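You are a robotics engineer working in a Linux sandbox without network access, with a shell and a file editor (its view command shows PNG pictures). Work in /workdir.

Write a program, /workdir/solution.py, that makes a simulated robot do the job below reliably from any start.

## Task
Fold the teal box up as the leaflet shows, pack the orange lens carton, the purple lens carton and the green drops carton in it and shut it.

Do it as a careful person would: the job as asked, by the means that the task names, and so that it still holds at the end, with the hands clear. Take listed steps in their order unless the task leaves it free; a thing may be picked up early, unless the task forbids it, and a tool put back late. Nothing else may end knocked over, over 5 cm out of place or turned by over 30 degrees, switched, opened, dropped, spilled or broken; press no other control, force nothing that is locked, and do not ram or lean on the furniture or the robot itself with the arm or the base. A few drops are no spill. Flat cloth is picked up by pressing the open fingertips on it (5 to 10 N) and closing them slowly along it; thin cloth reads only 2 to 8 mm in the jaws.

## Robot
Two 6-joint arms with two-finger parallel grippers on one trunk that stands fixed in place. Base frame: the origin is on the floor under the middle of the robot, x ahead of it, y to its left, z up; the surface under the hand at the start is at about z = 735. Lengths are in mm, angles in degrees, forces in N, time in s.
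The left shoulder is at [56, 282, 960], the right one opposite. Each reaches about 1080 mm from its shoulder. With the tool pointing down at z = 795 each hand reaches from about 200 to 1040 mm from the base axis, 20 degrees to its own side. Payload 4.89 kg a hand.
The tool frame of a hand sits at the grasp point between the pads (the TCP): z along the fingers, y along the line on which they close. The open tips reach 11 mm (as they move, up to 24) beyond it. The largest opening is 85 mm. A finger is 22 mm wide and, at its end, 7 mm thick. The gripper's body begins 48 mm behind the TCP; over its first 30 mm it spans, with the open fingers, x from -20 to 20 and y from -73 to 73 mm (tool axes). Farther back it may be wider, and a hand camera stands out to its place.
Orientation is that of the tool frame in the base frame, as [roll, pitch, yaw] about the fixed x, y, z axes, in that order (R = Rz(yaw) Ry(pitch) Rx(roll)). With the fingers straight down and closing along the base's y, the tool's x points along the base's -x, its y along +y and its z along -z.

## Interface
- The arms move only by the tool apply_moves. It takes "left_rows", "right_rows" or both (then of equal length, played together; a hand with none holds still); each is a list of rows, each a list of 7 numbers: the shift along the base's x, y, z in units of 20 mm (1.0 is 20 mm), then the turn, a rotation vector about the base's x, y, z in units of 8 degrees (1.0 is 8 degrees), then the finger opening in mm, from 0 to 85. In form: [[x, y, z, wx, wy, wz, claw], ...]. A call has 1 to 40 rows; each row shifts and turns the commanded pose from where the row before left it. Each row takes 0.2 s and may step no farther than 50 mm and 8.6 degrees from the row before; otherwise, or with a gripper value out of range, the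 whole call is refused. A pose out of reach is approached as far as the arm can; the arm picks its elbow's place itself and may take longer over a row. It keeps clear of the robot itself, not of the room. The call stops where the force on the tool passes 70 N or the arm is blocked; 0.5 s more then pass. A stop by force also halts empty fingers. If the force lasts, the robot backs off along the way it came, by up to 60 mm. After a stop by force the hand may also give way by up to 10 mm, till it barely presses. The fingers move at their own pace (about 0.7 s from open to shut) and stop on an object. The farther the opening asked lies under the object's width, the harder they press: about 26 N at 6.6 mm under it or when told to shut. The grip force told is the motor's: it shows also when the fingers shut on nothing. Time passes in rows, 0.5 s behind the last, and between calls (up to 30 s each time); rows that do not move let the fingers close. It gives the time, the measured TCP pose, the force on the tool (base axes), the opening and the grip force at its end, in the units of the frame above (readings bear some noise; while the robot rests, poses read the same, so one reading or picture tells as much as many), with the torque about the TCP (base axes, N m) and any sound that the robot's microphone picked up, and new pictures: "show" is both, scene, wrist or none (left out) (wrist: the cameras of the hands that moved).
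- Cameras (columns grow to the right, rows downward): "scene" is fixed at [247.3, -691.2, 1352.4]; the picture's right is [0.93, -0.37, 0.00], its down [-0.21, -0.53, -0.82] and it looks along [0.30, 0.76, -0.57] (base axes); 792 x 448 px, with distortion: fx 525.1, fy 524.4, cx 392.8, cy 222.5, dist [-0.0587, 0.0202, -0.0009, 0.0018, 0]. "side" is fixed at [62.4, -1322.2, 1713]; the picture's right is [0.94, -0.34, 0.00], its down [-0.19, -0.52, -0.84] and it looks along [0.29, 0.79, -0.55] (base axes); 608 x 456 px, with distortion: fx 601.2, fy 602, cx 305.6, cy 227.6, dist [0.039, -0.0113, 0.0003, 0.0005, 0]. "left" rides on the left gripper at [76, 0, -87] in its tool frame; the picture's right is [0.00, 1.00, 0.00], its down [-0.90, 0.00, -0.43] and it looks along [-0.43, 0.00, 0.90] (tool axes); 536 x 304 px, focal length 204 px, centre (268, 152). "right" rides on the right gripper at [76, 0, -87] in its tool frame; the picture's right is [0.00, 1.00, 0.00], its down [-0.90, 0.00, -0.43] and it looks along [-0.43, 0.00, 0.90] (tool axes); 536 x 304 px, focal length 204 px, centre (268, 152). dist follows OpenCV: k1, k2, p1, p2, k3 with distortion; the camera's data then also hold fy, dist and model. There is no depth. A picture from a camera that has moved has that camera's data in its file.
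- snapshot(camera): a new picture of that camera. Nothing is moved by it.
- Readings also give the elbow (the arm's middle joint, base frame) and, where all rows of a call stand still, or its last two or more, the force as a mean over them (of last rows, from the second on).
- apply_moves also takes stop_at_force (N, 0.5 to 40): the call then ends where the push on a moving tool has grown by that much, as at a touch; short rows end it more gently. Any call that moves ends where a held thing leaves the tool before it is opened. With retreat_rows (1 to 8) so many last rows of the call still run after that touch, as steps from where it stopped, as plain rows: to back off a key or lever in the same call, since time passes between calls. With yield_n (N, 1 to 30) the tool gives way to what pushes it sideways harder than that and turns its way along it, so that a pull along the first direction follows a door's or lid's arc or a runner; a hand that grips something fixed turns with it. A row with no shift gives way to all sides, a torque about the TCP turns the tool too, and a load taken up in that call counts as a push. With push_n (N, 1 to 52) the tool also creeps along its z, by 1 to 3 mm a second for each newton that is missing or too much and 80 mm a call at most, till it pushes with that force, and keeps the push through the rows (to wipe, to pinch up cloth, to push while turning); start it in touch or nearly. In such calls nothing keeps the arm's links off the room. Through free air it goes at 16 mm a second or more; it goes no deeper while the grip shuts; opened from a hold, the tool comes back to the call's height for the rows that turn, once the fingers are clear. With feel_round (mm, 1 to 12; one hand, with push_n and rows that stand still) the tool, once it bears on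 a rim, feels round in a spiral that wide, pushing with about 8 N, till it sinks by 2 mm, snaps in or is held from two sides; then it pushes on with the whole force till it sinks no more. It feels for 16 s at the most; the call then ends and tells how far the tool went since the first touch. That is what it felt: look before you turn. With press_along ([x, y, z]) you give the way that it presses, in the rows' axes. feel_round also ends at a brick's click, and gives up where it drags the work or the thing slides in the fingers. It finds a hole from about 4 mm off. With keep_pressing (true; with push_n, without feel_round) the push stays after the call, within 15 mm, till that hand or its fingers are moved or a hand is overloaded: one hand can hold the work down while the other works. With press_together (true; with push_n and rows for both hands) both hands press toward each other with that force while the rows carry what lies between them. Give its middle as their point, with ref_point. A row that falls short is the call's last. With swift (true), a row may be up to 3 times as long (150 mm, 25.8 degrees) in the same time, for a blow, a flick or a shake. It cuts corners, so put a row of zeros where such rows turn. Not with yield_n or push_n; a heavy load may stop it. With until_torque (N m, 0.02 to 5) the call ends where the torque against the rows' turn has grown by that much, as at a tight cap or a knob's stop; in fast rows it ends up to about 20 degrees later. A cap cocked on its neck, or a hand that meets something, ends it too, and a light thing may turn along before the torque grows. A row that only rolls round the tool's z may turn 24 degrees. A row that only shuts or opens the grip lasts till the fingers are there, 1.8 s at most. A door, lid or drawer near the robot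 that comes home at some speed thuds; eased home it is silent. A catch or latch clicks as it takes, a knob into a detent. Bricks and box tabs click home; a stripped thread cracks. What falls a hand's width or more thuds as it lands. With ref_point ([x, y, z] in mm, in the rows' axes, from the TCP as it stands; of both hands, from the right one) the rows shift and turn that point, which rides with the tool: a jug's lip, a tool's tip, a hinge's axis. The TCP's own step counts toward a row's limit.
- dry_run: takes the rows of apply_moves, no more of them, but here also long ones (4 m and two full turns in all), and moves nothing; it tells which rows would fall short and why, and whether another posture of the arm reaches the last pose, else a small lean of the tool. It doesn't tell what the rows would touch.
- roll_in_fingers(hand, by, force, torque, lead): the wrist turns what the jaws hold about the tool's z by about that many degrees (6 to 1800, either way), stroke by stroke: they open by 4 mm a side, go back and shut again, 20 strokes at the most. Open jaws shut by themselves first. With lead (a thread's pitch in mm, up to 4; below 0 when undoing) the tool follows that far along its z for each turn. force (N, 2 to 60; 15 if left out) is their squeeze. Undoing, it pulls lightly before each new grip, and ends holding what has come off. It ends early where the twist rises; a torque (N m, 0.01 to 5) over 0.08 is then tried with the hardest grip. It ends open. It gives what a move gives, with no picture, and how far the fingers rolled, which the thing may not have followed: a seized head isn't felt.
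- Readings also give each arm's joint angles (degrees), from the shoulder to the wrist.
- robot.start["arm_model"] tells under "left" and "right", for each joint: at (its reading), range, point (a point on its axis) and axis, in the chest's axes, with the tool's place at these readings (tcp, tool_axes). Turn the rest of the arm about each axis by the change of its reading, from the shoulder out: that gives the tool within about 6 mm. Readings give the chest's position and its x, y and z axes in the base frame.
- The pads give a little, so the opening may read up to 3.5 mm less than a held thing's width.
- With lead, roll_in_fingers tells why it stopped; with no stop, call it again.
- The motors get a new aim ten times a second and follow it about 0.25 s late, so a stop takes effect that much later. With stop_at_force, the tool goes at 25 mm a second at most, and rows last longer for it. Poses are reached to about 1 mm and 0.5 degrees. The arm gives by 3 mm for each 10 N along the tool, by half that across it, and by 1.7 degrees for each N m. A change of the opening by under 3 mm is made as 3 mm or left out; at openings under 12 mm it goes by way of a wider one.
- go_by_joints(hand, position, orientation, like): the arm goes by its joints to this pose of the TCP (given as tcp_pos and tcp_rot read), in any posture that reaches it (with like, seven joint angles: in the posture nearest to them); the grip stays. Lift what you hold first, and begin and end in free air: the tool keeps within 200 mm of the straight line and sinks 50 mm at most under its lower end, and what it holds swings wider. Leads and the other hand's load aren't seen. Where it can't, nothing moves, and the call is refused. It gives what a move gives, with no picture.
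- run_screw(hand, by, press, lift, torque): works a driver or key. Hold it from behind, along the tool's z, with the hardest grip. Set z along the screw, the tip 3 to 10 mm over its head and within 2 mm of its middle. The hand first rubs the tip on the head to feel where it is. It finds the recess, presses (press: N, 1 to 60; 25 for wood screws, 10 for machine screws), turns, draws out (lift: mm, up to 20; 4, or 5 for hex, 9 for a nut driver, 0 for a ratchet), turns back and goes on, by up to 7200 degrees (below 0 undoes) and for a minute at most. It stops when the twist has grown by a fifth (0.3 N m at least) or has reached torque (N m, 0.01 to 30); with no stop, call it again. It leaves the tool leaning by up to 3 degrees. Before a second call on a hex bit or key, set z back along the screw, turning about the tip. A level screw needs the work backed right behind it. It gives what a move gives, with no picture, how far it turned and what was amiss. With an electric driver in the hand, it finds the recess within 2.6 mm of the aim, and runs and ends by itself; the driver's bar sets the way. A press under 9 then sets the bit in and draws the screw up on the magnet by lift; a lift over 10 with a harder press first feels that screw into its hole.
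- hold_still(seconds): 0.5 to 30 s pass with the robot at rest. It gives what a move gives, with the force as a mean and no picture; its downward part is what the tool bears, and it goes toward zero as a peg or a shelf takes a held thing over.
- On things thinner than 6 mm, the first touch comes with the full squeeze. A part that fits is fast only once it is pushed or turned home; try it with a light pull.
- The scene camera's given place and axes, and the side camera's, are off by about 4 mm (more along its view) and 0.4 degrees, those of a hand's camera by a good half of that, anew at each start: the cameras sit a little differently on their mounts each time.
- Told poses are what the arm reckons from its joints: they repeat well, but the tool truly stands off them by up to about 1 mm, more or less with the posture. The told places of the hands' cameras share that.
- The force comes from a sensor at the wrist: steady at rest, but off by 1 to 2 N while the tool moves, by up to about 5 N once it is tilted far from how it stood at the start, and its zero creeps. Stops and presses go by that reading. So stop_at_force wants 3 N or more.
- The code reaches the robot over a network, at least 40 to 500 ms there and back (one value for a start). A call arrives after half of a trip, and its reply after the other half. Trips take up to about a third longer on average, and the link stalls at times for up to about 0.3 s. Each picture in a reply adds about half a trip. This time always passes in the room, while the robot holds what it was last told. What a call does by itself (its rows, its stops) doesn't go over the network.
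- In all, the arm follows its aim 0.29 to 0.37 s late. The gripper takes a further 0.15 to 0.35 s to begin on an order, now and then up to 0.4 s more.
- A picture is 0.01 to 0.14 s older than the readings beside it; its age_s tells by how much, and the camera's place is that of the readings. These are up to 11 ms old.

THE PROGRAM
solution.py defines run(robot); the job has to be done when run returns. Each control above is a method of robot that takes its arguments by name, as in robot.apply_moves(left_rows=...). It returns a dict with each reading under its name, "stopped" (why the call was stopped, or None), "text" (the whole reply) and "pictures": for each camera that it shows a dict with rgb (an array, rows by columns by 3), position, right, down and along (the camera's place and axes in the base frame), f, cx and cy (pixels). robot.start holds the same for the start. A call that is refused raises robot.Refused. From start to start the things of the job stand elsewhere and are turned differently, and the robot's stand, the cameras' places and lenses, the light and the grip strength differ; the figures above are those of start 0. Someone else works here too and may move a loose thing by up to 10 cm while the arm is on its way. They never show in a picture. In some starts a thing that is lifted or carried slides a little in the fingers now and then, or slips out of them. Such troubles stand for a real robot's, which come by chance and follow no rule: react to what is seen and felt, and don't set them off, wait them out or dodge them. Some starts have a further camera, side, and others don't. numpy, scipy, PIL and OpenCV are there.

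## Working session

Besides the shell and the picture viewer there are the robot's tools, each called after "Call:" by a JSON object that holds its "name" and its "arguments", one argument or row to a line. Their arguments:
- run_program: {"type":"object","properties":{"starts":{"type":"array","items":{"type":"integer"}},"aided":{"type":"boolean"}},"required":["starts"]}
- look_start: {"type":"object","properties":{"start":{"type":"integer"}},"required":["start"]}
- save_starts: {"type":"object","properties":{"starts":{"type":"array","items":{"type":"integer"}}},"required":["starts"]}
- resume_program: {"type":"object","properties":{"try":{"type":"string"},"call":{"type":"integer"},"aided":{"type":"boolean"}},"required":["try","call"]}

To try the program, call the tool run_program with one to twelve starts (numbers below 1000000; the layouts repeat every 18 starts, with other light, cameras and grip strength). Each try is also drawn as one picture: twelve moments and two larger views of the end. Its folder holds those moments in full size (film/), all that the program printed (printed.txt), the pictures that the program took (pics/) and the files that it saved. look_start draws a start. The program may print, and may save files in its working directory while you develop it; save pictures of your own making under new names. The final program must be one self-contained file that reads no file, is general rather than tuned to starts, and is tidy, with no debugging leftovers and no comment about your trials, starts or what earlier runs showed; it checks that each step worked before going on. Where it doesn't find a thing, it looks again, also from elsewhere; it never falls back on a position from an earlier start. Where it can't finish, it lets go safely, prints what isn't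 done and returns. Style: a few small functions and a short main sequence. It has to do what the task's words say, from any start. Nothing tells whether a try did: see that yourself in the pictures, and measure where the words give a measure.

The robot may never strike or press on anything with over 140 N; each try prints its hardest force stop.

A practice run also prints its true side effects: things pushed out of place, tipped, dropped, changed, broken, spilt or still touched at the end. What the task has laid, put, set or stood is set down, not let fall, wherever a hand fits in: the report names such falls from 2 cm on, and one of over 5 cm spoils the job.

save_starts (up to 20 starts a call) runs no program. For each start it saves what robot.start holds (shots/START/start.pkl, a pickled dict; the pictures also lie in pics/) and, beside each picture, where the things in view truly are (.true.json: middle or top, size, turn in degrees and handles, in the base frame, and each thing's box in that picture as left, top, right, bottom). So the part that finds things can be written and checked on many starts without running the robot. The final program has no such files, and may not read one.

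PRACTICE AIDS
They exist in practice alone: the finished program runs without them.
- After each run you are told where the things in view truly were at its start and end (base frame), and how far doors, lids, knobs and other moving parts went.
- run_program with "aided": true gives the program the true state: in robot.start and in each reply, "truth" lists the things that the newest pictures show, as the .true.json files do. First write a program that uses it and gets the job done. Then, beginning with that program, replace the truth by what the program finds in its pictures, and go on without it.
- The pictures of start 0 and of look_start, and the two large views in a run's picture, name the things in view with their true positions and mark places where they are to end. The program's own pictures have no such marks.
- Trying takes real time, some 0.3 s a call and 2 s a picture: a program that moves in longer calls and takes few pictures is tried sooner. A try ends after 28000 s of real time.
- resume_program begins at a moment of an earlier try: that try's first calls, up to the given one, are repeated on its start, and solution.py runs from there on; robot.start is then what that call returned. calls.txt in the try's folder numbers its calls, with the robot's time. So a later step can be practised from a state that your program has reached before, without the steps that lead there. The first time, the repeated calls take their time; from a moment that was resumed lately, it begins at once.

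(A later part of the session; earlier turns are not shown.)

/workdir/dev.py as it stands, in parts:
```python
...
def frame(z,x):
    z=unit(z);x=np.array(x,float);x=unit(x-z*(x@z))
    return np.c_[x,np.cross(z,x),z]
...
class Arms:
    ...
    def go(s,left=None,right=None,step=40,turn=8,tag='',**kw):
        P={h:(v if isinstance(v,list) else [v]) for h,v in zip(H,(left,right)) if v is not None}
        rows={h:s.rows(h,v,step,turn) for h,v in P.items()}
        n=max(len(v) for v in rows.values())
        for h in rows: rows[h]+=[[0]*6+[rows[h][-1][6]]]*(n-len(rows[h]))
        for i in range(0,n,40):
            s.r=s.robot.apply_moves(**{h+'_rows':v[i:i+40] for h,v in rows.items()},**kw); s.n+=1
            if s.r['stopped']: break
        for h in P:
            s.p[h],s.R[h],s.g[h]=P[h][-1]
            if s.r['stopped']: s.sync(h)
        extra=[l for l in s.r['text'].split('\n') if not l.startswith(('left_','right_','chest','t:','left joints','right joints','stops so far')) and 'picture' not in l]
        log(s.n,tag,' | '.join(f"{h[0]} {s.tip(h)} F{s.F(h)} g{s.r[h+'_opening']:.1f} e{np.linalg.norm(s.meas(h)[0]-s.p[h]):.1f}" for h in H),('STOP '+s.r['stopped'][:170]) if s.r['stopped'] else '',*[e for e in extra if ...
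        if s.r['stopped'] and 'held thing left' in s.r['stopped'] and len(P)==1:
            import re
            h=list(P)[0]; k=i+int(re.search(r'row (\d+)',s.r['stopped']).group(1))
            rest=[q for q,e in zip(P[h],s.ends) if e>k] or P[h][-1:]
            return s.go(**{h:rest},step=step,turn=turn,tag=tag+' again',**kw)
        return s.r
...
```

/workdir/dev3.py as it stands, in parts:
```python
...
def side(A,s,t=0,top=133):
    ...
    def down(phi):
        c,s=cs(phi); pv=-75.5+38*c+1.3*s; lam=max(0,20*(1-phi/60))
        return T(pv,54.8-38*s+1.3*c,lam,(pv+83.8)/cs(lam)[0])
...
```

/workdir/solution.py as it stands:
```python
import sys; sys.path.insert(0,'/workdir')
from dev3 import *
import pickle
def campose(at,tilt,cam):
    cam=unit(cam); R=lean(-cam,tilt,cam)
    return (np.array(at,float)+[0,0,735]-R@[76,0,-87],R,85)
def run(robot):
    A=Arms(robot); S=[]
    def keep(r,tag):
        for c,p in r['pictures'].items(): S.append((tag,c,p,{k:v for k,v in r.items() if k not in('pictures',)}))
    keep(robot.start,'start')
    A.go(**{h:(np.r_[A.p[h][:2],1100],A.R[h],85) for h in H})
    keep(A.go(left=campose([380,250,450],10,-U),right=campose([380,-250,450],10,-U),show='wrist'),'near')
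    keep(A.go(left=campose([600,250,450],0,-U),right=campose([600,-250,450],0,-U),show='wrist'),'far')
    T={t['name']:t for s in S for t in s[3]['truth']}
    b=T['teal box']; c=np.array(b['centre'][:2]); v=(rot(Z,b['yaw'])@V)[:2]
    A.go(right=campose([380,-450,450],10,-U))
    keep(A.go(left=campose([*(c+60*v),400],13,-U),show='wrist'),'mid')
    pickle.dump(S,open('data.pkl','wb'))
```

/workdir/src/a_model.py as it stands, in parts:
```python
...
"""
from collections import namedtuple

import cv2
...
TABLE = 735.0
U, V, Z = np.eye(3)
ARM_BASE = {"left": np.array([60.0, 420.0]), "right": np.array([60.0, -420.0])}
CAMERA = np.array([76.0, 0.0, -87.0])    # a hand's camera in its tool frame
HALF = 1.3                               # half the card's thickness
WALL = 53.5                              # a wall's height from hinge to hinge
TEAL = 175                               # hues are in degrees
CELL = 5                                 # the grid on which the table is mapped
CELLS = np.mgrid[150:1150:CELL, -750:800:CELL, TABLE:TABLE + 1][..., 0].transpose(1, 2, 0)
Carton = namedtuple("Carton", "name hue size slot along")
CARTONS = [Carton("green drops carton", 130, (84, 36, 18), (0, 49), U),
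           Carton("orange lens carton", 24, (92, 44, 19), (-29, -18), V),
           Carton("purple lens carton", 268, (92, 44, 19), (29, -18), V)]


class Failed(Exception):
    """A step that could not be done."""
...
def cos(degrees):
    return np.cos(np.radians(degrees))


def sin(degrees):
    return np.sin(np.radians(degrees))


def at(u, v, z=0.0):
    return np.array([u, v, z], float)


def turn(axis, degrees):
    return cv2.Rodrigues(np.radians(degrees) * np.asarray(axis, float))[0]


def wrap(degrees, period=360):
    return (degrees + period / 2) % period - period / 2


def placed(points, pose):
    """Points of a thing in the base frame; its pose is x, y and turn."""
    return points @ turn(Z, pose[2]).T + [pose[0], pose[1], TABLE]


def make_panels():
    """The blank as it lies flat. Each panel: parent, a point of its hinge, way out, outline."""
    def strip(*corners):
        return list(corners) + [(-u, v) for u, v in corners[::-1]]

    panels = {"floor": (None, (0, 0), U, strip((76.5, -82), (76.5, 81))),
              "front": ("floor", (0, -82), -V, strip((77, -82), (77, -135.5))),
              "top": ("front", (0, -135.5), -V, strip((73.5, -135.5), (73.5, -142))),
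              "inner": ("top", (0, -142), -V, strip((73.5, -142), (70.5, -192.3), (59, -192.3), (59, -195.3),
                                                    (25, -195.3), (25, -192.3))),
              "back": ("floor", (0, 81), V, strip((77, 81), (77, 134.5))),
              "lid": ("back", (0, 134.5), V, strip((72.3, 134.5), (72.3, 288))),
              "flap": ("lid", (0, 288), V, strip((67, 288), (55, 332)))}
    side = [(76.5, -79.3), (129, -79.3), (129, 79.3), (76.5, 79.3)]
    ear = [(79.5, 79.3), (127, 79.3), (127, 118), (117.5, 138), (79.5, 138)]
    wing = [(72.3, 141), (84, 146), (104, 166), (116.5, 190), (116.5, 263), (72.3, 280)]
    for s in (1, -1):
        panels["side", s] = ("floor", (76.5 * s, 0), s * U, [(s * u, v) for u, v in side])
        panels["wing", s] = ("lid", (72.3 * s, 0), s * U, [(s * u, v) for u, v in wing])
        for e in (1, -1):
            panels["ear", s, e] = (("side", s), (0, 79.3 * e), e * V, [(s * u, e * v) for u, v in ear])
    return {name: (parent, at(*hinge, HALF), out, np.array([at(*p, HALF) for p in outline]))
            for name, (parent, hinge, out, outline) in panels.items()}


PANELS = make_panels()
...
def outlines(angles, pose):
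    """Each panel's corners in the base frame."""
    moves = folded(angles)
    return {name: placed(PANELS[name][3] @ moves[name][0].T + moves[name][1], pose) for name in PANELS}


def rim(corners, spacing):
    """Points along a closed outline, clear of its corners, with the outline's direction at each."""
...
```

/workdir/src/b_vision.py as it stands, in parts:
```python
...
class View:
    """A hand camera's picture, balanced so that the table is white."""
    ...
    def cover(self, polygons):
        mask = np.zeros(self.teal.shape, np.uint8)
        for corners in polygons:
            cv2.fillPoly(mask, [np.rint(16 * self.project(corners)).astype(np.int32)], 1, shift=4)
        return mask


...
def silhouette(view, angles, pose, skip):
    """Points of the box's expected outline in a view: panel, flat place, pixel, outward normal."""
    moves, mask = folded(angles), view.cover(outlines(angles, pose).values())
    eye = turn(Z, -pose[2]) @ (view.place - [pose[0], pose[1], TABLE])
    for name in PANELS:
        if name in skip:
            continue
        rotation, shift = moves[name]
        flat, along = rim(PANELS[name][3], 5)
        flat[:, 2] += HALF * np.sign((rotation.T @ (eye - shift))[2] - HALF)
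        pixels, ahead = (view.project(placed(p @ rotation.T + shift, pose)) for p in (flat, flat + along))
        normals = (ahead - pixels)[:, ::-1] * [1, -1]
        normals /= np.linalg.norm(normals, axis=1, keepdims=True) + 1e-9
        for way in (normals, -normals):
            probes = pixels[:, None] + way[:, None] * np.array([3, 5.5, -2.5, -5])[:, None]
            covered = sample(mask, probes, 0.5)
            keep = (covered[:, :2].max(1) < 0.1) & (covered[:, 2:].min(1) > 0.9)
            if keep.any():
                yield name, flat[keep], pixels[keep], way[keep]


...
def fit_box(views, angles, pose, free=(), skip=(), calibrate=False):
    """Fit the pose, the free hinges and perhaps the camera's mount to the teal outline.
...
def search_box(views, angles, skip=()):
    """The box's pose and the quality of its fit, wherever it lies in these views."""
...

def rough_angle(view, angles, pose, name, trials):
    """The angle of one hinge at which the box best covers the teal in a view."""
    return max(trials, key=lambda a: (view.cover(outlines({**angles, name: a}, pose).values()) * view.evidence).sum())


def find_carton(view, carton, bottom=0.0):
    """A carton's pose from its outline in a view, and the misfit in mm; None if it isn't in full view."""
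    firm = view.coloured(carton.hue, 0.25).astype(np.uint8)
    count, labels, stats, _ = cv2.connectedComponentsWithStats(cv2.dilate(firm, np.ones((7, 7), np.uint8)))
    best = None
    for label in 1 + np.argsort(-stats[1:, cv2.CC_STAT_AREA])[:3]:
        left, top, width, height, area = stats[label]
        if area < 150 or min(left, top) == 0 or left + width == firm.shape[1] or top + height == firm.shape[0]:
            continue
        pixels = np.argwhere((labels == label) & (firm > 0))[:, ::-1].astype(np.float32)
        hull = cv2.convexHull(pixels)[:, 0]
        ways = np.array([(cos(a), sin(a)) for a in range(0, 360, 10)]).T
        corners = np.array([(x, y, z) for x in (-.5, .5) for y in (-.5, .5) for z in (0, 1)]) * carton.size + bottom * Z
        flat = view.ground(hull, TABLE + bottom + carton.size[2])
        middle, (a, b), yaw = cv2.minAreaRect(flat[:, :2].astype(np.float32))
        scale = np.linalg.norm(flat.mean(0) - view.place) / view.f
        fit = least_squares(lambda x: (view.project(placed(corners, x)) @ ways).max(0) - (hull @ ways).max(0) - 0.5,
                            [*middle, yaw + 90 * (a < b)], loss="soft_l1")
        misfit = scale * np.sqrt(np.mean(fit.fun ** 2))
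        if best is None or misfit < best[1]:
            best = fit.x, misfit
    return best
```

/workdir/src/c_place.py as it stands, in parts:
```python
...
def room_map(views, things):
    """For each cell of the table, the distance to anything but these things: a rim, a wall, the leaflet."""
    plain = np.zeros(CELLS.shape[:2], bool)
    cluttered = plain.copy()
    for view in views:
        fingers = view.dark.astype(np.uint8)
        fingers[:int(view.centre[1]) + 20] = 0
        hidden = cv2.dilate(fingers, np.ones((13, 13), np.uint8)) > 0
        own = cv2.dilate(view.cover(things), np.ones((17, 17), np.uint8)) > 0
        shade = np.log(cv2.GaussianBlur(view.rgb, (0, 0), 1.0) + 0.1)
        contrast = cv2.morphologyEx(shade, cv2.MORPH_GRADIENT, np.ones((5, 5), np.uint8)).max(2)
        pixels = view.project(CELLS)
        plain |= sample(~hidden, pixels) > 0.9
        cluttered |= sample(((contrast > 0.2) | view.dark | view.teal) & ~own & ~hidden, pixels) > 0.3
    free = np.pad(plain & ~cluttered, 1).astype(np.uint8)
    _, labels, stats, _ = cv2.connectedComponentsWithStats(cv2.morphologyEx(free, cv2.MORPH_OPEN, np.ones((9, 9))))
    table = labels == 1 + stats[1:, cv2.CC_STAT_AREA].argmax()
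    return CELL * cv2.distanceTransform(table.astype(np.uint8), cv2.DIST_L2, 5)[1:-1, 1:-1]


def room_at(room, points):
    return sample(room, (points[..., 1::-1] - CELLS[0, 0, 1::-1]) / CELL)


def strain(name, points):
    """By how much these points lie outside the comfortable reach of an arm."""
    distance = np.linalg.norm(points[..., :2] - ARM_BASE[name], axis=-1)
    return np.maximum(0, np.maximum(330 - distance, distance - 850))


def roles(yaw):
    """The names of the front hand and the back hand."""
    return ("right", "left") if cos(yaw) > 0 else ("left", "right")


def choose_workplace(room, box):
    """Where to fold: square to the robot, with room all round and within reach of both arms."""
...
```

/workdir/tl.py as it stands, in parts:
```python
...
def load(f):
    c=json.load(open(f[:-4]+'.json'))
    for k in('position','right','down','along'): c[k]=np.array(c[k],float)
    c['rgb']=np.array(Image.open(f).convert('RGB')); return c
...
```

```bash
cd /workdir; python3 - <<'E'
s=open('src/a_model.py').read()
s=s.replace('''Carton = namedtuple("Carton", "name hue size slot along")
CARTONS = [Carton("green drops carton", 130, (84, 36, 18), (0, 49), U),
           Carton("orange lens carton", 24, (92, 44, 19), (-29, -18), V),
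           Carton("purple lens carton", 268, (92, 44, 19), (29, -18), V)]
''','''Pose = namedtuple("Pose", "place axes opening")
# A carton is set down at its "entry" (u, v, turn), where the hand fits in, then slid to u = "slot".
Carton = namedtuple("Carton", "name hue size entry slot")
CARTONS = [Carton("green drops carton", 130, (84, 36, 18), (0, 52, 0), 0),
           Carton("orange lens carton", 24, (92, 44, 19), (-12, -17, 90), -41),
           Carton("purple lens carton", 268, (92, 44, 19), (17, -17, 90), 17)]
''')
s=s.replace('''def make_panels():''','''def relative(pose, frame):
    """A thing's pose in the frame of another."""
    return np.r_[(at(*pose[:2]) - at(*frame[:2])) @ turn(Z, frame[2])[:, :2], wrap(pose[2] - frame[2])]


def close_to(pose, other, distance, degrees):
    offset = relative(pose, other)
    return np.hypot(*offset[:2]) < distance and abs(offset[2]) < degrees


def tool(fingers, camera):
    """Tool axes with the fingers along one direction and the camera toward another."""
    x = camera - fingers * (camera @ fingers)
    x = x / np.linalg.norm(x)
    return np.c_[x, np.cross(fingers, x), fingers]


def lean(side, degrees, camera):
    """Tool axes with the fingers down and the hand leaning toward a side."""
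    return tool(-sin(degrees) * side - cos(degrees) * Z, camera)


def finger_length(opening):
    return 24 - 57.15 + np.sqrt(57.15 ** 2 - (opening / 2 - 5.6) ** 2)


def tips(frame, point, axes, opening=0, side=0 * U):
    """The pose that brings the fingertips' middle, or the pad on one side, to a point of a thing."""
    offset = at(0, np.sign(axes[:, 1] @ side) * opening / 2, finger_length(opening))
    return Pose(placed(point - axes @ offset, frame), turn(Z, frame[2]) @ axes, opening)


def eye(frame, point, camera, tilt=0):
    """The pose that brings the hand's camera to a point, on that side of the hand."""
    axes = lean(-camera, tilt, camera)
    return Pose(placed(point - axes @ CAMERA, frame), turn(Z, frame[2]) @ axes, 85)


def spaced(start, poses, step):
    """A path through these poses, one pose for each row of a move."""
    path = []
    for pose in poses:
        shift, spin = pose.place - start.place, Rotation.from_matrix(pose.axes @ start.axes.T).as_rotvec(degrees=True)
        count = int(np.ceil(max(np.linalg.norm(shift) / step, np.linalg.norm(spin) / 8, 1)))
        path += [Pose(start.place + shift * k / count, turn(spin, k / count) @ start.axes, pose.opening)
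                 for k in range(1, count + 1)]
        start = pose
    return path


def block(carton, margin=0):
    """A carton's corners in its own frame, the lower four first."""
    corners = np.array([(x, y, z) for z in (0, 2) for x, y in ((-1, -1), (1, -1), (1, 1), (-1, 1))])
    return corners * (np.array(carton.size) / 2 + [margin, margin, 0])


def make_panels():''')
s=s.replace("U, V, Z = np.eye(3)\n","U, V, Z = np.eye(3)\nBASE = np.zeros(3)                       # the base frame, at the table's height, as a thing's pose\n")
open('src/a_model.py','w').write(s)
s=open('src/b_vision.py').read()
s=s.replace("        corners = np.array([(x, y, z) for x in (-.5, .5) for y in (-.5, .5) for z in (0, 1)]) * carton.size + bottom * Z\n","        corners = block(carton) + bottom * Z\n")
s=s.replace('''def rough_angle(view, angles, pose, name, trials):
    """The angle of one hinge at which the box best covers the teal in a view."""
    return max(trials, key=lambda a: (view.cover(outlines({**angles, name: a}, pose).values()) * view.evidence).sum())
''','''def likeliest(view, shapes, pose):
    """Of several sets of hinge angles, the one with which the box best covers the teal in a view."""
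    return max(shapes, key=lambda angles: (view.cover(outlines(angles, pose).values()) * view.evidence).sum())
''')
s=s.replace("    eye = turn(Z, -pose[2]) @ (view.place - [pose[0], pose[1], TABLE])","    viewer = turn(Z, -pose[2]) @ (view.place - [pose[0], pose[1], TABLE])").replace("(eye - shift)","(viewer - shift)")
open('src/b_vision.py','w').write(s)
s=open('src/c_place.py').read()
s=s.replace("np.ones((13, 13), np.uint8)","np.ones((23, 23), np.uint8)").replace("np.ones((9, 9))","np.ones((25, 25))")
s+='''

def trail(start, end):
    """The table's cells that the flat box covers on its way between two poses, or that the hands need there."""
    mask = np.zeros(CELLS.shape[:2], np.uint8)
    shapes = [placed(np.array([at(-165, -250), at(165, -250), at(165, 385), at(-165, 385)]), end)]
    for share in np.linspace(0, 1, 12):
        shapes += outlines({}, start + share * np.r_[end[:2] - start[:2], wrap(end[2] - start[2])]).values()
    for corners in shapes:
        cv2.fillPoly(mask, [np.rint((corners[:, 1::-1] - CELLS[0, 0, 1::-1]) / CELL).astype(np.int32)], 1)
    return CELL * cv2.distanceTransform(1 - mask, cv2.DIST_L2, 5)


def choose_parking(room, clear, name, carton, others, workplace):
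    """A free place for a carton, off the box's trail and within reach of that arm."""
    cost = 3 * np.maximum(0, 90 - room) + np.maximum(0, 110 - clear) + 5 * np.maximum(0, 60 - clear)
    cost = cost + 3 * strain(name, CELLS) + 0.15 * np.linalg.norm(CELLS[..., :2] - carton[:2], axis=-1)
    cost += 0.1 * np.linalg.norm(CELLS[..., :2] - workplace[:2], axis=-1)
    for other in others:
        cost += 5 * np.maximum(0, 120 - np.linalg.norm(CELLS[..., :2] - other[:2], axis=-1))
    return np.r_[CELLS.reshape(-1, 3)[cost.argmin(), :2], 90]
'''
open('src/c_place.py','w').write(s)
E
cat > src/d_rig.py <<'E'


# ---------------------------------------------------------------- moving

class Hand:
    """One arm: where it was last sent, what it reads and what it sees."""

    def __init__(self, rig, name):
        self.rig, self.name, self.mount, self.pressing = rig, name, np.zeros(6), False
        self.aim = Pose(None, None, min(85, round(float(self.read("opening")))))
        self.sync()

    def read(self, key):
        return np.array(self.rig.reply[f"{self.name}_{key}"], float)

    def sync(self):
        """Take the measured pose as the one that the next rows start from."""
        axes = Rotation.from_euler("xyz", self.read("tcp_rot"), degrees=True).as_matrix()
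        self.aim = Pose(self.read("tcp_pos"), axes, self.aim.opening)

    def shifted(self, shift, opening=None):
        return Pose(self.aim.place + shift, self.aim.axes, self.aim.opening if opening is None else opening)

    def rows(self, path):
        rows = []
        for pose in path:
            spin = Rotation.from_matrix(pose.axes @ self.aim.axes.T).as_rotvec(degrees=True)
            rows.append([*(pose.place - self.aim.place) / 20, *spin / 8, pose.opening])
            self.aim = pose
        return np.array(rows).tolist()

    def move(self, poses, **options):
        return self.rig.move({self: poses}, **options)

    def touch(self, pose, force, step):
        """Move toward a pose until something is felt. Returns how far short of it that was."""
        self.move([pose], step=step, stop_at_force=force)
        return np.linalg.norm(self.read("tcp_pos") - pose.place)

    def grip(self, opening):
        self.move([self.shifted(0, opening)] * 4)
        return float(self.read("opening"))

    def press(self, force, along=-Z, seconds=1.2):
        """Press on, and keep pressing until this hand is moved again."""
        self.move([self.aim] * round(5 * seconds), push_n=force, press_along=along.tolist(), keep_pressing=True)
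        self.pressing = True

    def lift_off(self):
        if self.pressing:
            self.pressing = False
            self.move([self.shifted(22 * Z)] * 2, step=12)
            self.sync()

    def travel(self, pose, clearance=45):
        """Go to a pose through free air, over the box, with the camera passing on the robot's side."""
        self.lift_off()
        stops = [pose]
        if self.aim.axes[:, 0] @ pose.axes[:, 0] < 0.1:
            stops.insert(0, Pose((self.aim.place + pose.place) / 2, tool(-Z, -U), pose.opening))
        path = [self.aim] + spaced(self.aim, stops, 40)
        path = [p._replace(place=np.r_[p.place[:2], max(p.place[2], self.rig.height(p.place) + clearance + 20)])
                for p in path]
        self.move(path + [pose] * 3, step=48)
        self.sync()
        if np.linalg.norm(self.aim.place - pose.place) > 12:
            raise Failed(f"the {self.name} hand cannot get there")

    def rest(self):
        self.travel(tips(BASE, at(440, 1.25 * ARM_BASE[self.name][1], 260), tool(-Z, -U), 85))

    def look(self, pose=None):
        if pose is not None:
            self.travel(pose)
        return View(self.rig.robot.snapshot(camera=self.name)["pictures"][self.name], self.mount)


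class Rig:
    """The robot's two hands, and what is known of the box, the cartons and the table."""

    def __init__(self, robot):
        self.robot, self.reply = robot, robot.start
        self.hands = {name: Hand(self, name) for name in ARM_BASE}
        self.box = self.workplace = self.room = self.front = self.back = self.near = None
        self.angles, self.cartons = {}, {}

    def tips(self, *arguments):
        return tips(self.box, *arguments)

    def height(self, place):
        """How high the things on the table stand round a place."""
        if self.box is None:
            return TABLE + 60
        points = np.concatenate([rim(corners, 20)[0] for corners in outlines(self.angles, self.box).values()])
        distance = np.linalg.norm(points[:, :2] - place[:2], axis=1)
        return max(TABLE + 20, (points[:, 2] - 1.5 * np.maximum(0, distance - 80)).max())

    def wait(self, seconds):
        self.reply = self.robot.hold_still(seconds=seconds)

    def move(self, poses, step=40, carrying=False, **options):
        """Send hands through their lists of poses. Returns False if a touch ended the move."""
        paths = {hand: spaced(hand.aim, wanted, step) for hand, wanted in poses.items()}
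        count = max(map(len, paths.values()))
        paths = {hand: path + path[-1:] * (count - len(path)) for hand, path in paths.items()}
        for first in range(0, count, 40):
            rows = {f"{hand.name}_rows": hand.rows(path[first:first + 40]) for hand, path in paths.items()}
            self.reply = self.robot.apply_moves(**rows, **options)
            why = self.reply["stopped"]
            if not why:
                continue
            for hand in paths:
                hand.sync()
            if "held thing left" in why:
                done = min(count - 1, first + int(re.search(r"row (\d+)", why).group(1)))
                return self.move({hand: path[done:] for hand, path in paths.items()}, step, **options)
            if "as much as was asked" in why:
                return False
            raise Failed(why)
        return True

    def withdraw(self):
        """Let go of whatever is held or pressed, and take both hands away."""
        for hand in sorted(self.hands.values(), key=lambda hand: hand.pressing):
            with suppress(Failed):
                hand.lift_off()
                hand.sync()
                if hand.aim.place[2] < TABLE + 200:
                    hand.grip(min(85, round(float(hand.read("opening"))) + 6))
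                    hand.move([hand.shifted(-60 * hand.aim.axes[:, 2])], step=15)
            with suppress(Failed):
                hand.rest()
E
cat > src/e_find.py <<'E'


# ---------------------------------------------------------------- finding and arranging things

def survey(rig):
    """Look the table over from high up with both hands, for the box and the cartons."""
    views = []
    for hand in rig.hands.values():
        hand.lift_off()
    rig.move({hand: [hand.shifted(max(0, TABLE + 365 - hand.aim.place[2]) * Z)] for hand in rig.hands.values()})
    for x, y, tilt in ((380, 0.6, 10), (600, 0.6, 0), (480, 1.0, 10), (700, 0.4, 10)):
        rig.move({hand: [eye(BASE, at(x, y * ARM_BASE[name][1], 450), -U, tilt)] * 3
                  for name, hand in rig.hands.items()})
        views += [hand.look() for hand in rig.hands.values()]
        if len(views) > 2 and recognise(rig, views):
            return views
    raise Failed("the box and the three cartons were not all found")


def recognise(rig, views):
    """Update the poses of the box and the cartons from these views. Returns whether all were found."""
    box, quality = rig.box, 0
    if box is not None:
        box, _, _, quality = fit_box(views, rig.angles, box)
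    if quality < 0.6:
        box, quality = search_box(views, rig.angles)
    if quality < 0.4:
        return False
    rig.box = box
    for carton in CARTONS:
        pose, misfit = min((find_carton(view, carton) for view in views), key=lambda found: found[1])
        if misfit > 12:
            return False
        rig.cartons[carton] = pose
    return True


def locate(rig, hand, v, hinge=None):
    """Look at the box from above one end and update its pose, and perhaps a hinge's angle."""
    for _ in range(3):
        view = hand.look(eye(rig.box, at(0, v, 250), np.sign(v) * V))
        angles = rig.angles
        if hinge:
            angles = likeliest(view, [{**angles, hinge: angle} for angle in range(0, 121, 10)], rig.box)
        box, angles, _, quality = fit_box([view], angles, rig.box, [hinge] if hinge else [])
        if quality > 0.6:
            rig.box, rig.angles = box, angles
            return view
        rig.withdraw()
        survey(rig)
        raise Failed("the box was not where it had been seen")


def calibrate(rig, hand, other):
    """Find how a hand's camera truly sits, from three views of the flat box."""
    other.rest()
    views = [hand.look(eye(rig.box, point + 250 * Z, camera)) for point, camera in
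             ((270 * V, V), (30 * V + 110 * rig.near, rig.near), (-180 * V, -V))]
    box, _, mount, quality = fit_box(views, rig.angles, rig.box, calibrate=True)
    if quality < 0.7:
        survey(rig)
        raise Failed("the box was not where it had been seen")
    rig.box, hand.mount = box, mount


def pin(rig, hand, point, axes, force):
    """Hold the box down on the table with shut fingertips."""
    hand.travel(rig.tips(at(*point[:2], 70), axes))
    if not 2 < hand.touch(rig.tips(point - 6 * Z, axes), 5, 10) < 14:
        raise Failed("the box was not felt where it had been seen")
    hand.press(force)


def drag(rig):
    """Slide the box to the workplace, with one hand pressing on its floor and one on its lid."""
    start, way = rig.box, np.r_[rig.workplace[:2] - rig.box[:2], wrap(rig.workplace[2] - rig.box[2])]
    points = {rig.front: at(0, -30, 2.6), rig.back: at(0, 215, 2.6)}
    for hand in points:
        hand.rest()
    for hand, point in points.items():
        outward = np.sign(ARM_BASE[hand.name][1]) * V
        pin(rig, hand, point, turn(Z, -start[2]) @ lean(outward, 20, -U), 12)
    shares = np.linspace(0, 1, 2 + int(np.linalg.norm(way * [1, 1, 4]) / 12))
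    rig.move({hand: [hand.shifted(placed(point, start + share * way) - placed(point, start)) for share in shares]
              for hand, point in points.items()}, push_n=12, press_along=[0, 0, -1])
    rig.box = start + way


def pick(rig, carton, goal):
    """Take a carton by its long sides with a hand that also reaches the goal, and return that hand."""
    pose, (_, width, _) = rig.cartons[carton], carton.size
    hand = min((rig.front, rig.back), key=lambda hand: strain(hand.name, np.array([pose, goal])).sum())
    (rig.back if hand is rig.front else rig.front).rest()
    for _ in range(3):
        bottom = 2 * HALF * in_tray(rig, pose)
        axes = tool(-Z, -np.sign(cos(pose[2])) * U)
        seen, misfit = find_carton(hand.look(tips(pose, at(0, 0, 110), axes, 85)), carton, bottom)
        if misfit > 6:
            break
        seen[2] = pose[2] + wrap(seen[2] - pose[2], 180)
        settled, pose = close_to(seen, pose, 20, 20), seen
        rig.cartons[carton] = pose
        if settled:
            opening = width + (8 if bottom else 18)
            hand.move([tips(pose, at(0, 0, 65 if bottom else 35), axes, opening)] * 4)
            if hand.touch(tips(pose, at(0, 0, bottom + GRIP_HEIGHT), axes, opening), 5, 10) < 4 \
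                    and abs(hand.grip(width - 4) - width + 1) < 3:
                return hand
            break
    rig.withdraw()
    survey(rig)
    raise Failed(f"the {carton.name} was not where it had been seen")


def carry(rig, hand, carton, goal, bottom=0.0):
    """Carry the held carton, low over whatever is on the way, and set it down."""
    width, top = carton.size[1], 75 if bottom else 35
    axes = tool(-Z, -np.sign(cos(goal[2] - 10 * np.sign(ARM_BASE[hand.name][1]))) * U)
    hand.travel(tips(goal, at(0, 0, top), axes, width - 4), clearance=18)
    held, misfit = find_carton(hand.look(), carton, top - GRIP_HEIGHT)
    if hand.read("opening") < width - 3.5 or misfit > 12:
        raise Failed(f"the {carton.name} slipped")
    slid = relative(held, goal)[0]
    hand.move([tips(goal, at(-slid, 0, top), axes, width - 4)])
    short = hand.touch(tips(goal, at(-slid, 0, bottom + GRIP_HEIGHT - 3), axes, width - 4), 4, 5)
    hand.grip(width + 5)
    hand.move([hand.shifted(70 * Z)], step=15)
    rig.cartons[carton] = goal


def in_tray(rig, pose):
    return bool((abs(relative(pose, rig.box)[:2]) < 75).all())


def arrange(rig):
    """Move the cartons out of the way and the box to the workplace."""
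    for _ in range(8):
        clear = trail(rig.box, rig.workplace)
        blocking = [carton for carton, pose in rig.cartons.items()
                    if room_at(clear, placed(block(carton), pose)[None]).min() < 20]
        if not blocking and close_to(rig.box, rig.workplace, 15, 4):
            return
        for carton in blocking:
            pose = rig.cartons[carton]
            name = min((rig.front, rig.back), key=lambda hand: strain(hand.name, pose)).name
            others = [other for key, other in rig.cartons.items() if key != carton]
            goal = choose_parking(rig.room, clear, name, pose, others, rig.workplace)
            carry(rig, pick(rig, carton, goal), carton, goal)
        if not blocking:
            drag(rig)
        survey(rig)
    raise Failed("there is no room to fold the box")


def make_room(rig):
    """Find everything, choose where to fold and lay the box there."""
    views = survey(rig)
    things = [placed(block(carton, 12)[4:], pose) for carton, pose in rig.cartons.items()]
    rig.room = room_map(views, things + list(outlines(rig.angles, rig.box).values()))
    rig.workplace = choose_workplace(rig.room, rig.box)
    rig.front, rig.back = (rig.hands[name] for name in roles(rig.workplace[2]))
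    rig.near = -np.sign(cos(rig.workplace[2])) * U
    arrange(rig)
    calibrate(rig, rig.back, rig.front)
    calibrate(rig, rig.front, rig.back)
E
cat > src/f_fold.py <<'E'


# ---------------------------------------------------------------- folding

def secure(rig, holder, point, axes, force, v):
    """Pin the box with one hand, then find it afresh with the other from over v."""
    worker = rig.back if holder is rig.front else rig.front
    worker.travel(eye(rig.box, at(0, v, 250), np.sign(v) * V))
    pin(rig, holder, point, axes, force)
    expected = rig.box
    locate(rig, worker, v)
    if not close_to(rig.box, expected, 8, 3):
        raise Failed("the box has moved")


def check(rig, hand, v, hinge, least):
    locate(rig, hand, v, hinge)
    if rig.angles[hinge] < least:
        raise Failed(f"it sprang back to {rig.angles[hinge]:.0f} degrees")


def lift_edge(rig, hand, name, along, length, camera, top):
    """Push a pad against a panel's edge so that it grips, and lift the panel by it."""
    _, hinge, out, _ = PANELS[name]
    axes = lean(out, 5, camera)

    def pad(radius, angle, z=0.0):
        return rig.tips(hinge + along + radius * (cos(angle) * out + sin(angle) * Z) + (z - HALF) * Z, axes, 50, out)

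    hand.travel(pad(length + 8, 0, 6))
    z = hand.touch(pad(length + 8, 0, -5), 3, 1) - 5
    radius, stride = length - 4, 170 / length
    hand.move([pad(radius, 0, z)], step=4)
    if rig.angles.get(name, 0) < 8:
        inward = dict(push_n=11, press_along=(turn(Z, rig.box[2]) @ -out).tolist())
        hand.move([pad(radius, 0, z)] * 4 + [pad(radius, a, z) for a in np.arange(stride, 18, stride)], **inward)
    hand.move([pad(radius - 1.5, a, z) for a in np.linspace(20, top, int(top / stride / 2))])
    hand.sync()


def fold_over(rig, hand, name, along, length, camera, top, force=None):
    """Lift a flat panel and hold it down far past upright, so that it springs back to its place."""
    _, hinge, out, _ = PANELS[name]
    radius, tilted = length - 12, lean(camera, 20, camera)

    def corner(angle):
        point = hinge + along + radius * (cos(angle) * out + sin(angle) * Z) + HALF * (sin(angle) * out - cos(angle) * Z)
        return rig.tips(point - 11 * tilted[:, 0] + 10 * camera, tilted, 14, out)

    lift_edge(rig, hand, name, along, length, camera, 84)
    hand.move([rig.tips(hinge + along + r * out + (radius + z) * Z, lean(out, 5, camera), 50, out)
               for r, z in ((-1, 3), (-5, 0))], step=4)
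    hand.move([corner(100)] * 4 + [corner(a) for a in np.linspace(100, top, 9)], step=8)
    if force:
        hand.press(force, turn(Z, rig.box[2]) @ (cos(top) * Z - sin(top) * out), 8)
    else:
        rig.wait(6)
    hand.pressing = False
    hand.move([corner(a) for a in np.linspace(top, 100, 5)], step=20)
    hand.move([hand.shifted(turn(Z, rig.box[2]) @ (12 * out + 8 * Z)), hand.shifted(turn(Z, rig.box[2]) @ (12 * out + 70 * Z))], step=20)
    hand.sync()


def fold_side(rig, s):
    secure(rig, rig.back, at(-30 * s, 0, 2.6), lean(V, 40, rig.near), 40, -180)
    fold_over(rig, rig.front, ("side", s), -15 * V, 52.5, -V, 137, force=11)
    check(rig, rig.front, -180, ("side", s), 80)


def swing_ear(rig, hand, s, e):
    """Grip an ear from above, swing it far into the box and back to square."""
    def grip(angle, opening, z=24, outward=0):
        way = at(-s * sin(angle), e * cos(angle))
        return rig.tips(at(s * (76.5 + outward), e * 79.3, z) + 44 * way, tool(-Z, -s * rig.near[0] * way), opening)

    for start in (0, 40, 80):
        hand.travel(grip(start, 36, 65, 4))
        if hand.touch(grip(start, 36, 24, 4), 5, 10) < 4:
            hand.move([grip(start, 0, 24, 2)] * 2 + [grip(start, 0)] * 3)
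            if 1.5 < hand.read("opening") < 6:
                break
        hand.move([grip(start, 20, 24)] * 3 + [grip(start, 20, 70)])
    else:
        raise Failed("the ear was not found")
    hand.move([grip(a, 0) for a in np.linspace(start, 151, 22)])
    rig.wait(5)
    hand.move([grip(a, 0) for a in np.linspace(151, 90, 9)])
    held = hand.read("opening") > 1.5
    hand.move([grip(90, 20)] * 3 + [grip(90, 20, 80)])
    if not held:
        raise Failed("the ear slipped")
    rig.angles["ear", s, e] = 89


def fold_ears(rig, e):
    if e < 0:
        secure(rig, rig.back, at(0, 110, 2.6), lean(V, 40, rig.near), 20, -180)
    else:
        secure(rig, rig.front, at(0, -78.7, 56), lean(-V, 30, rig.near), 25, 270)
    for s in (1, -1):
        if ("ear", s, e) not in rig.angles:
            swing_ear(rig, rig.front if e < 0 else rig.back, s, e)


def lift_front(rig):
    secure(rig, rig.back, at(0, 50, 2.6), lean(V, 45, rig.near), 38, -180)
    lift_edge(rig, rig.front, "front", 0 * U, 110.3, rig.near, 70)
    rig.front.move([rig.tips(at(0, v, z), lean(-V, 5, rig.near), 50, -V) for v, z in ((-152, 95), (-200, 90))], step=20)
    check(rig, rig.front, -210, "front", 25)


def roll_front(rig):
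    """Raise the front wall, roll its inner half over the ears, and press its tabs into the floor."""
    def pad(v, z, degrees=20, opening=49, side=V):
        return rig.tips(at(0, v, z), lean(-V, degrees, rig.near), opening, side)

    def tuck(angle):
        v, degrees = -75.5 + 38 * cos(angle) + HALF * sin(angle), 20 - angle / 3
        return pad(v, 54.8 - 38 * sin(angle) + HALF * cos(angle), degrees, (v + 83.8) / cos(degrees))

    hand = rig.front
    if not rig.back.pressing:
        secure(rig, rig.back, at(0, 50, 2.6), lean(V, 45, rig.near), 38, -180)
    if "inner" in rig.angles:
        hand.travel(pad(-135, 35, 20, 85, -V))
        hand.move([pad(-83.5, 40, 20, 85, -V)], step=8)
    else:
        hand.travel(pad(-215, 22))
        hand.move([pad(-92 - 110 * cos(a), max(22, 110 * sin(a) - 17)) for a in range(20, 91, 7)], step=12)
        hand.move([pad(-82 + a / 14 + 38 * sin(a) - 10 * cos(a), 54.8 + 38 * cos(a) + 2 * sin(a))
                   for a in range(10, 81, 10)], step=5)
    rig.angles.update(front=52, top=54, inner=52)
    hand.move([tuck(0)] * 4 + [tuck(a) for a in range(5, 61, 5)], step=4)
    hand.move([pad(-83.3, z, 0, 28, -V) for z in (20, 5, 7)], step=3)
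    hand.move([pad(-83.3, 7.5, 0, opening, -V) for opening in (22, 17, 13) for _ in range(3)])
    hand.move([pad(-78.7, 8, 0, 0)] * 6)
    hand.move([pad(-78.7, 8, 0, 24)] * 3 + [pad(-78.7, 70, 0, 24)], step=20)
    sprung, rig.angles = rig.angles, {**rig.angles, "front": 90, "top": 90, "inner": 90, ("side", 1): 90, ("side", -1): 90}
    try:
        pin(rig, hand, at(0, -78.7, 56), tool(-Z, -V), 25)
    finally:
        view = hand.look(eye(rig.box, at(0, -180, 250), -V))
        rig.angles = likeliest(view, [rig.angles, sprung], rig.box)
    if rig.angles is sprung:
        raise Failed("its tabs did not catch")


def fold_wing(rig, s):
    secure(rig, rig.front, at(-30 * s, 215, 2.6), lean(-V, 40, rig.near), 40, 350)
    fold_over(rig, rig.back, ("wing", s), 230 * V, 44.2, V, 163)
    check(rig, rig.back, 350, ("wing", s), 85)


def fold_flap(rig):
    """The flap is only half folded: its spring against the front wall is what keeps the lid shut."""
    secure(rig, rig.front, at(0, 180, 2.6), lean(-V, 40, rig.near), 40, 370)
    fold_over(rig, rig.back, "flap", 0 * U, 44, rig.near, 101)
    check(rig, rig.back, 370, "flap", 45)


def raise_back(rig):
    """Take the lid by a wing and raise the back wall with it."""
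    def grip(angle, opening, away=0):
        axes = turn(U, angle) @ lean(V, 50, -V)
        return rig.tips(at(72.3, 81, HALF) + turn(U, angle) @ at(0, 140, 20) - away * axes[:, 2], axes, opening)

    hand, start = rig.back, rig.angles.get("back", 0)
    secure(rig, rig.front, at(-10, -20, 2.6), lean(-V, 20, -V), 25, 350)
    hand.travel(grip(start, 36, 110))
    hand.move([grip(start, 36)], step=15)
    if not 1.5 < hand.grip(0) < 6:
        raise Failed("the wing was not found")
    hand.move([grip(a, 0) for a in np.linspace(start, 88, 21)])
    rig.wait(5)
    hand.move([grip(a, 0) for a in np.linspace(88, 40, 7)])
    hand.move([grip(40, 30)] * 3 + [grip(40, 30, 90)])
    rig.angles["back"] = 40
    hand.rest()
    check(rig, rig.front, -130, "back", 28)


# ---------------------------------------------------------------- packing and shutting

def packed(rig, carton):
    """Look into the box: does the carton lie flat in its place?"""
    pose, misfit = find_carton(rig.front.look(eye(rig.box, at(0, -30, 230), -V, 12)), carton, 2 * HALF)
    if misfit > 6:
        rig.withdraw()
        survey(rig)
        return False
    rig.cartons[carton] = pose
    u, v, yaw = relative(pose, rig.box)
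    return abs(u - carton.slot) < 6 and abs(v - carton.entry[1]) < 5 and abs(wrap(yaw - carton.entry[2], 180)) < 6


def pack(rig, carton):
    u, v, yaw = carton.entry
    rig.back.rest()
    locate(rig, rig.front, -130)
    goal = np.r_[placed(at(u, v), rig.box)[:2], rig.box[2] + yaw]
    hand = pick(rig, carton, goal)
    carry(rig, hand, carton, goal, 2 * HALF)
    if carton.slot != u:
        behind, axes = carton.size[1] / 2 + 7, tool(-Z, -V)
        hand.travel(rig.tips(at(u + behind + 10, v, 40), axes))
        hand.move([rig.tips(at(x, v, z), axes) for x, z in
                   ((u + behind + 10, 10), (carton.slot + behind, 10), (carton.slot + behind + 4, 10),
                    (carton.slot + behind + 4, 70))], step=6)
    rig.back.rest()
    if not packed(rig, carton):
        raise Failed("it does not lie in its place")


def shut(rig):
    """Push the lid over from behind, tuck its flap in with the other hand and press it home."""
    front, back, slanted = rig.front, rig.back, lean(-V, 50, rig.near)

    def on_lid(wall, lid, degrees, radius, opening=0):
        along, outward = at(0, cos(wall + lid), sin(wall + lid)), at(0, sin(wall + lid), -cos(wall + lid))
        axes = lean(V, degrees, rig.near)
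        across = axes[:, 1] * np.sign(axes[:, 1] @ V)
        point = at(0, 81 + WALL * cos(wall), HALF + WALL * sin(wall)) + radius * along
        return rig.tips(point + (HALF + 2 * abs(across @ outward)) * outward + 2 * across, axes, opening, -V)

    def lowered(gap):
        return on_lid(90, 90 - gap, 27, 74 / cos(gap), 85)

    def on_flap(gap, flap, radius=30, clear=0):
        along, outward = at(0, -cos(flap - gap), -sin(flap - gap)), at(0, -sin(flap - gap), cos(flap - gap))
        point = at(0, 81 - 153.5 * cos(gap), 54.8 + 153.5 * sin(gap)) + radius * along
        return rig.tips(point + (HALF + clear + 4 * abs(slanted[:, 1] @ outward)) * outward, slanted)

    locate(rig, front, -130)
    pin(rig, front, at(0, -77, 56), slanted, 25)
    back.travel(rig.tips(at(0, 320, 65), lean(V, 60, rig.near)))
    back.move([on_lid(wall, 0, 60, 130) for wall in (22, *range(24, 91, 6))], step=20)
    back.move([on_lid(90, 62 * t, 60 - 33 * t, 130 - 50 * t) for t in np.linspace(0, 1, 16)], step=20)
    back.move([on_lid(90, 62, 27, 80, opening) for opening in (*np.linspace(13, 85, 12), 85, 85)])
    front.lift_off()
    front.move([rig.tips(at(0, v, z), slanted) for v, z in ((-125, 72), (-125, 95))], step=15)
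    back.move([lowered(gap) for gap in (26, 24, 22, 21)])
    front.move([on_flap(21, 59, 30, 10)] + [on_flap(21, flap) for flap in np.linspace(55, 115, 13)], step=10)
    gaps = np.linspace(20, 11, 7)
    rig.move({back: [lowered(gap) for gap in gaps], front: [on_flap(gap, 97 + gap * 0.85, 9 + gap) for gap in gaps]})
    front.move([front.shifted(turn(Z, rig.box[2]) @ at(0, -40, 15))], step=8)
    back.move([lowered(gap) for gap in np.linspace(10, -1, 8)])
    back.move([back.shifted(turn(Z, rig.box[2]) @ at(0, 30, 100))], step=20)
    rig.angles.update(back=88, lid=92, flap=87)
    front.rest()
    locate(rig, back, 250, "lid")
    if rig.angles["back"] + rig.angles["lid"] < 176:
        raise Failed("the lid did not stay shut")


# ---------------------------------------------------------------- the job

STEPS = [("make room for the box", make_room),
         ("fold up one side", fold_side, 1), ("fold up the other side", fold_side, -1),
         ("fold in the front ears", fold_ears, -1),
         ("lift the front wall", lift_front), ("roll the front wall over", roll_front),
         ("fold in the back ears", fold_ears, 1),
         ("fold one wing of the lid", fold_wing, 1), ("fold the other wing of the lid", fold_wing, -1),
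         ("fold the lid's flap", fold_flap), ("raise the back wall", raise_back),
         *[(f"pack the {carton.name}", pack, carton) for carton in CARTONS],
         ("shut the lid", shut)]


def attempt(rig, what, step, *arguments):
    """Do a step, again if its own check fails. Returns whether it worked in the end."""
    for _ in range(5):
        try:
            step(rig, *arguments)
            return True
        except (Failed, rig.robot.Refused) as trouble:
            print(f"Could not {what}: {trouble}")
            rig.withdraw()
    return False


def run(robot):
    rig = Rig(robot)
    for number, step in enumerate(STEPS):
        if not attempt(rig, *step):
            print("Not done:", ", ".join(what for what, *_ in STEPS[number:]))
            return
    rig.withdraw()
    print("The box is folded, packed and shut.")
E
python3 - <<'E'
s=open('/workdir/src/a_model.py').read()
s=s.replace("from collections import namedtuple\n","import re\nfrom collections import namedtuple\nfrom contextlib import suppress\n")
s=s.replace("TEAL = 175 ","GRIP_HEIGHT = 6                          # the fingertips over a gripped carton's underside\nTEAL = 175 ")
open('/workdir/src/a_model.py','w').write(s)
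s=open('/workdir/src/b_vision.py').read()
s=s.replace("and the misfit in mm; None if it isn't in full view.","and the misfit in mm, which is endless if it isn't in full view.").replace("    best = None\n","    best = None, np.inf\n").replace("if best is None or misfit < best[1]","if misfit < best[1]")
open('/workdir/src/b_vision.py','w').write(s)
E
cat > harness.py <<'E'


# ================================================================ DEV HARNESS
import pickle, sys, time, traceback
np.set_printoptions(suppress=True, precision=1, linewidth=200)
_LOG = open('log.txt', 'w')
def log(*a): print(*a, file=_LOG, flush=True)
_NAMES = {'right side': ('side', 1), 'left side': ('side', -1), 'front wall': 'front', 'wall top': 'top', 'inner wall': 'inner',
          'back wall': 'back', 'lid': 'lid', 'lid flap': 'flap', 'right lid wing': ('wing', 1), 'left lid wing': ('wing', -1)}
_PIV = {'right side': (76.5, 0), 'left side': (-76.5, 0), 'back wall': (0, 81), 'front wall': (0, -82)}
class _Spy:
    def __init__(s, robot, n=0):
        s._r = robot; s.start = robot.start; s.Refused = robot.Refused; s.n = n; s.rig = None; s.T = {}; s.pics = []
    def _who(s):
        f = sys._getframe(2); out = []
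        while f and f.f_code.co_name not in ('attempt', 'run'):
            if f.f_code.co_name not in ('move', '<listcomp>', 'spy', 'wait'): out.append(f'{f.f_code.co_name}:{f.f_lineno}')
            f = f.f_back
        return '<'.join([o.split(':')[0] for o in out[:1] if len(out) > 1 and o.split(':')[0] in ('travel', 'touch', 'grip', 'press', 'lift_off', 'look')] + [o for o in out if o.split(':')[0] not in ('travel', 'touch', 'grip', 'press', 'lift_off', 'look')][:1])
    def _hand(s, r, h):
        box = s.rig.box if s.rig.box is not None else BASE
        R = Rotation.from_euler('xyz', r[h + '_tcp_rot'], degrees=True).as_matrix(); B = turn(Z, box[2])
        p = np.array(r[h + '_tcp_pos']) + R[:, 2] * finger_length(r[h + '_opening'])
        return f"{h[0]}{(p - [*box[:2], TABLE]) @ B} F{np.array(r[h + '_wrist_force']) @ B} g{r[h + '_opening']:.1f} e{np.linalg.norm(np.array(r[h + '_tcp_pos']) - s.rig.hands[h].aim.place):.1f}"
    def truth(s, r):
        T = {t['name'].replace('teal box ', ''): t for t in r.get('truth', [])}; s.T = T
        if not T: return ''
        ab = lambda n: ''.join(w[0] for w in n.split()).upper() if n != 'lid' else 'LID'
        b = T.get('teal box')
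        return (f"{b['centre']} {b['yaw']} " if b else '') + ' '.join(f"{ab(n)}={t['now']:.0f}" for n, t in sorted(T.items()) if 'now' in t and abs(t['now']) > 1.5) + ' ' + ' '.join(f"{n[0]}{[round(x) for x in t['centre']]}{t['yaw']:.0f}" for n, t in T.items() if 'carton' in n and 'goal' not in n)
    def apply_moves(s, **k):
        who = s._who(); r = s._r.apply_moves(**k); s.n += 1
        extra = [l[:150] for l in r['text'].split('\n') if l and not l.startswith(('left_', 'right_', 'chest', 't:', 'left joints', 'right joints', 'stops so far', 'stopped')) and 'picture' not in l]
        why = r['stopped'] or ''
        why = 'TOUCH' if 'as was asked' in why else 'LEFT' if 'held thing left' in why else why[:200]
        log(s.n, f"t{r['t']:.0f}", who, ' | '.join(s._hand(r, h) for h in ('left', 'right') if h + '_rows' in k), why, *extra)
        return r
    def hold_still(s, **k):
        r = s._r.hold_still(**k); s.n += 1; log(s.n, 'wait', ' | '.join(s._hand(r, h) for h in ('left', 'right'))); return r
    def snapshot(s, **k):
        r = s._r.snapshot(**k); s.n += 1; log(s.n, 'SNAP', k['camera'], s.truth(r)); return r
def _spy(name, show):
    f = globals()[name]
    def spy(*a, **k):
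        t = time.process_time(); out = f(*a, **k); log('     ', name, show(out, a, k), f'{time.process_time() - t:.1f}s'); return out
    globals()[name] = spy
_spy('fit_box', lambda o, a, k: f"{o[0]} q{o[3]:.2f} " + ' '.join(f'{n}={o[1][n]:.1f}' for n in (a[3] if len(a) > 3 else ())) + (f' mount {o[2]}' if k.get('calibrate') else ''))
_spy('choose_workplace', lambda o, a, k: o)
_spy('choose_parking', lambda o, a, k: o)
_fc = find_carton
def find_carton(view, carton, *a, **k):
    o = _fc(view, carton, *a, **k)
    if view.place[2] < TABLE + 400: log('      carton', carton.name[0], o[0], f'{o[1]:.1f}')
    return o
def print_(*a): log('###', *a); __builtins__['print'](*a) if isinstance(__builtins__, dict) else __builtins__.print(*a)
_KEEP = ('box', 'workplace', 'room', 'near', 'angles')
def _save(rig, number):
    S = {k: getattr(rig, k) for k in _KEEP}
    S.update(cartons={c.name: p for c, p in rig.cartons.items()}, roles=rig.front and (rig.front.name, rig.back.name), number=number,
             hands={n: (h.mount, h.pressing, tuple(h.aim)) for n, h in rig.hands.items()})
    pickle.dump(S, open(f'state{rig.robot.n}.pkl', 'wb'))
def _load(rig, path):
    S = pickle.load(open(path, 'rb'))
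    for k in _KEEP: setattr(rig, k, S[k])
    rig.cartons = {c: S['cartons'][c.name] for c in CARTONS if c.name in S['cartons']}
    if S['roles']: rig.front, rig.back = (rig.hands[n] for n in S['roles'])
    for n, (m, p, a) in S['hands'].items(): rig.hands[n].mount, rig.hands[n].pressing, rig.hands[n].aim = m, p, Pose(*a)
    return S['number']
def run(robot):
    spy = _Spy(robot, int(RESUME.split('state')[-1][:-4]) if RESUME else 0); rig = spy.rig = Rig(spy)
    globals()['print'] = lambda *a: (log('###', *a), sys.stdout.write(' '.join(map(str, a))[:160] + '\n'))
    first = _load(rig, RESUME) if RESUME else 0
    try:
        for number, step in enumerate(STEPS):
            if first <= number < UNTIL:
                _save(rig, number); log('=====', number, step[0], 'state', spy.n)
                if not attempt(rig, *step): print('Not done:', step[0]); return
        _save(rig, min(UNTIL, len(STEPS))); log('===== end', spy.n)
        if UNTIL >= len(STEPS): rig.withdraw(); spy.snapshot(camera='scene'); print('done')
    except Exception:
        log(traceback.format_exc()); print('EXCEPTION', traceback.format_exc()[-150:])
E
cat > build.py <<'E'
import sys,glob
src=''.join(open(f).read() for f in sorted(glob.glob('/workdir/src/*.py')))
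a=dict(x.split('=') for x in sys.argv[1:] if '=' in x)
if 'dev' in sys.argv:
    src+=open('/workdir/harness.py').read()+f"\nRESUME={('/workdir/'+glob.glob('runs/'+a['resume'].split(':')[0]+'*')[0]+'/state'+a['resume'].split(':')[1]+'.pkl') if 'resume' in a else None!r}\nUNTIL={a.get('until',99)}\n"
    if 'extra' in a: src+=open(a['extra']).read()
compile(src,'solution.py','exec')
open('/workdir/solution.py','w').write(src); print(len(src.split('\n')),'lines')
E
python3 build.py dev until=3; python3 -m pyflakes solution.py 2>&1 | head
```

```text
1081 lines
python3.13: No module named pyflakes
```

```bash
cd /workdir; python3 - <<'E'
def sub(f,a,b):
    s=open(f).read(); assert s.count(a)==1,(f,a,s.count(a)); open(f,'w').write(s.replace(a,b))
sub('src/d_rig.py',"self.move([self.shifted(22 * Z)] * 2, step=12)","self.move([self.shifted(30 * Z)] * 2, step=15)")
sub('src/d_rig.py',"""                if hand.aim.place[2] < TABLE + 200:
""","""                if hand.read("opening") > 15 and hand.read("grasp_force") > 10:
                    hand.touch(hand.shifted((TABLE + 20 - hand.aim.place[2]) * Z), 4, 10)
                if hand.aim.place[2] < TABLE + 200:
""")
s=open('src/e_find.py').read()
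a=s.index('def locate('); b=s.index('def calibrate(')
s=s[:a]+'''def locate(rig, hand, v, hinge=None):
    """Look at the box from above one end and update its pose, and perhaps a hinge's angle."""
    view, angles = hand.look(eye(rig.box, at(0, v, 250), np.sign(v) * V)), rig.angles
    if hinge:
        angles = likeliest(view, [{**angles, hinge: angle} for angle in range(0, 121, 10)], rig.box)
    box, angles, _, quality = fit_box([view], angles, rig.box, [hinge] if hinge else [])
    if quality < 0.5:
        rig.withdraw()
        survey(rig)
        raise Failed("the box was not where it had been seen")
    rig.box, rig.angles = box, angles


'''+s[b:]
open('src/e_find.py','w').write(s)
sub('src/e_find.py',"goal[2] - 10 * np.sign","goal[2] + 10 * np.sign")
sub('src/e_find.py',"""    if hand.read("opening") < width - 3.5 or misfit > 12:
        raise Failed(f"the {carton.name} slipped")
    slid = relative(held, goal)[0]
""","""    if hand.read("grasp_force") < 5:
        raise Failed(f"the {carton.name} slipped")
    slid = relative(held, goal)[0] if misfit < 12 else 0
""")
sub('src/e_find.py',"    short = hand.touch(","    hand.touch(")
sub('harness.py',"g{r[h + '_opening']:.1f} e","g{r[h + '_opening']:.1f}{'/%.0f' % r[h + '_grasp_force'] if r[h + '_grasp_force'] > 3 else ''} e")
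E
python3 build.py dev until=3
```

```text
1080 lines
```

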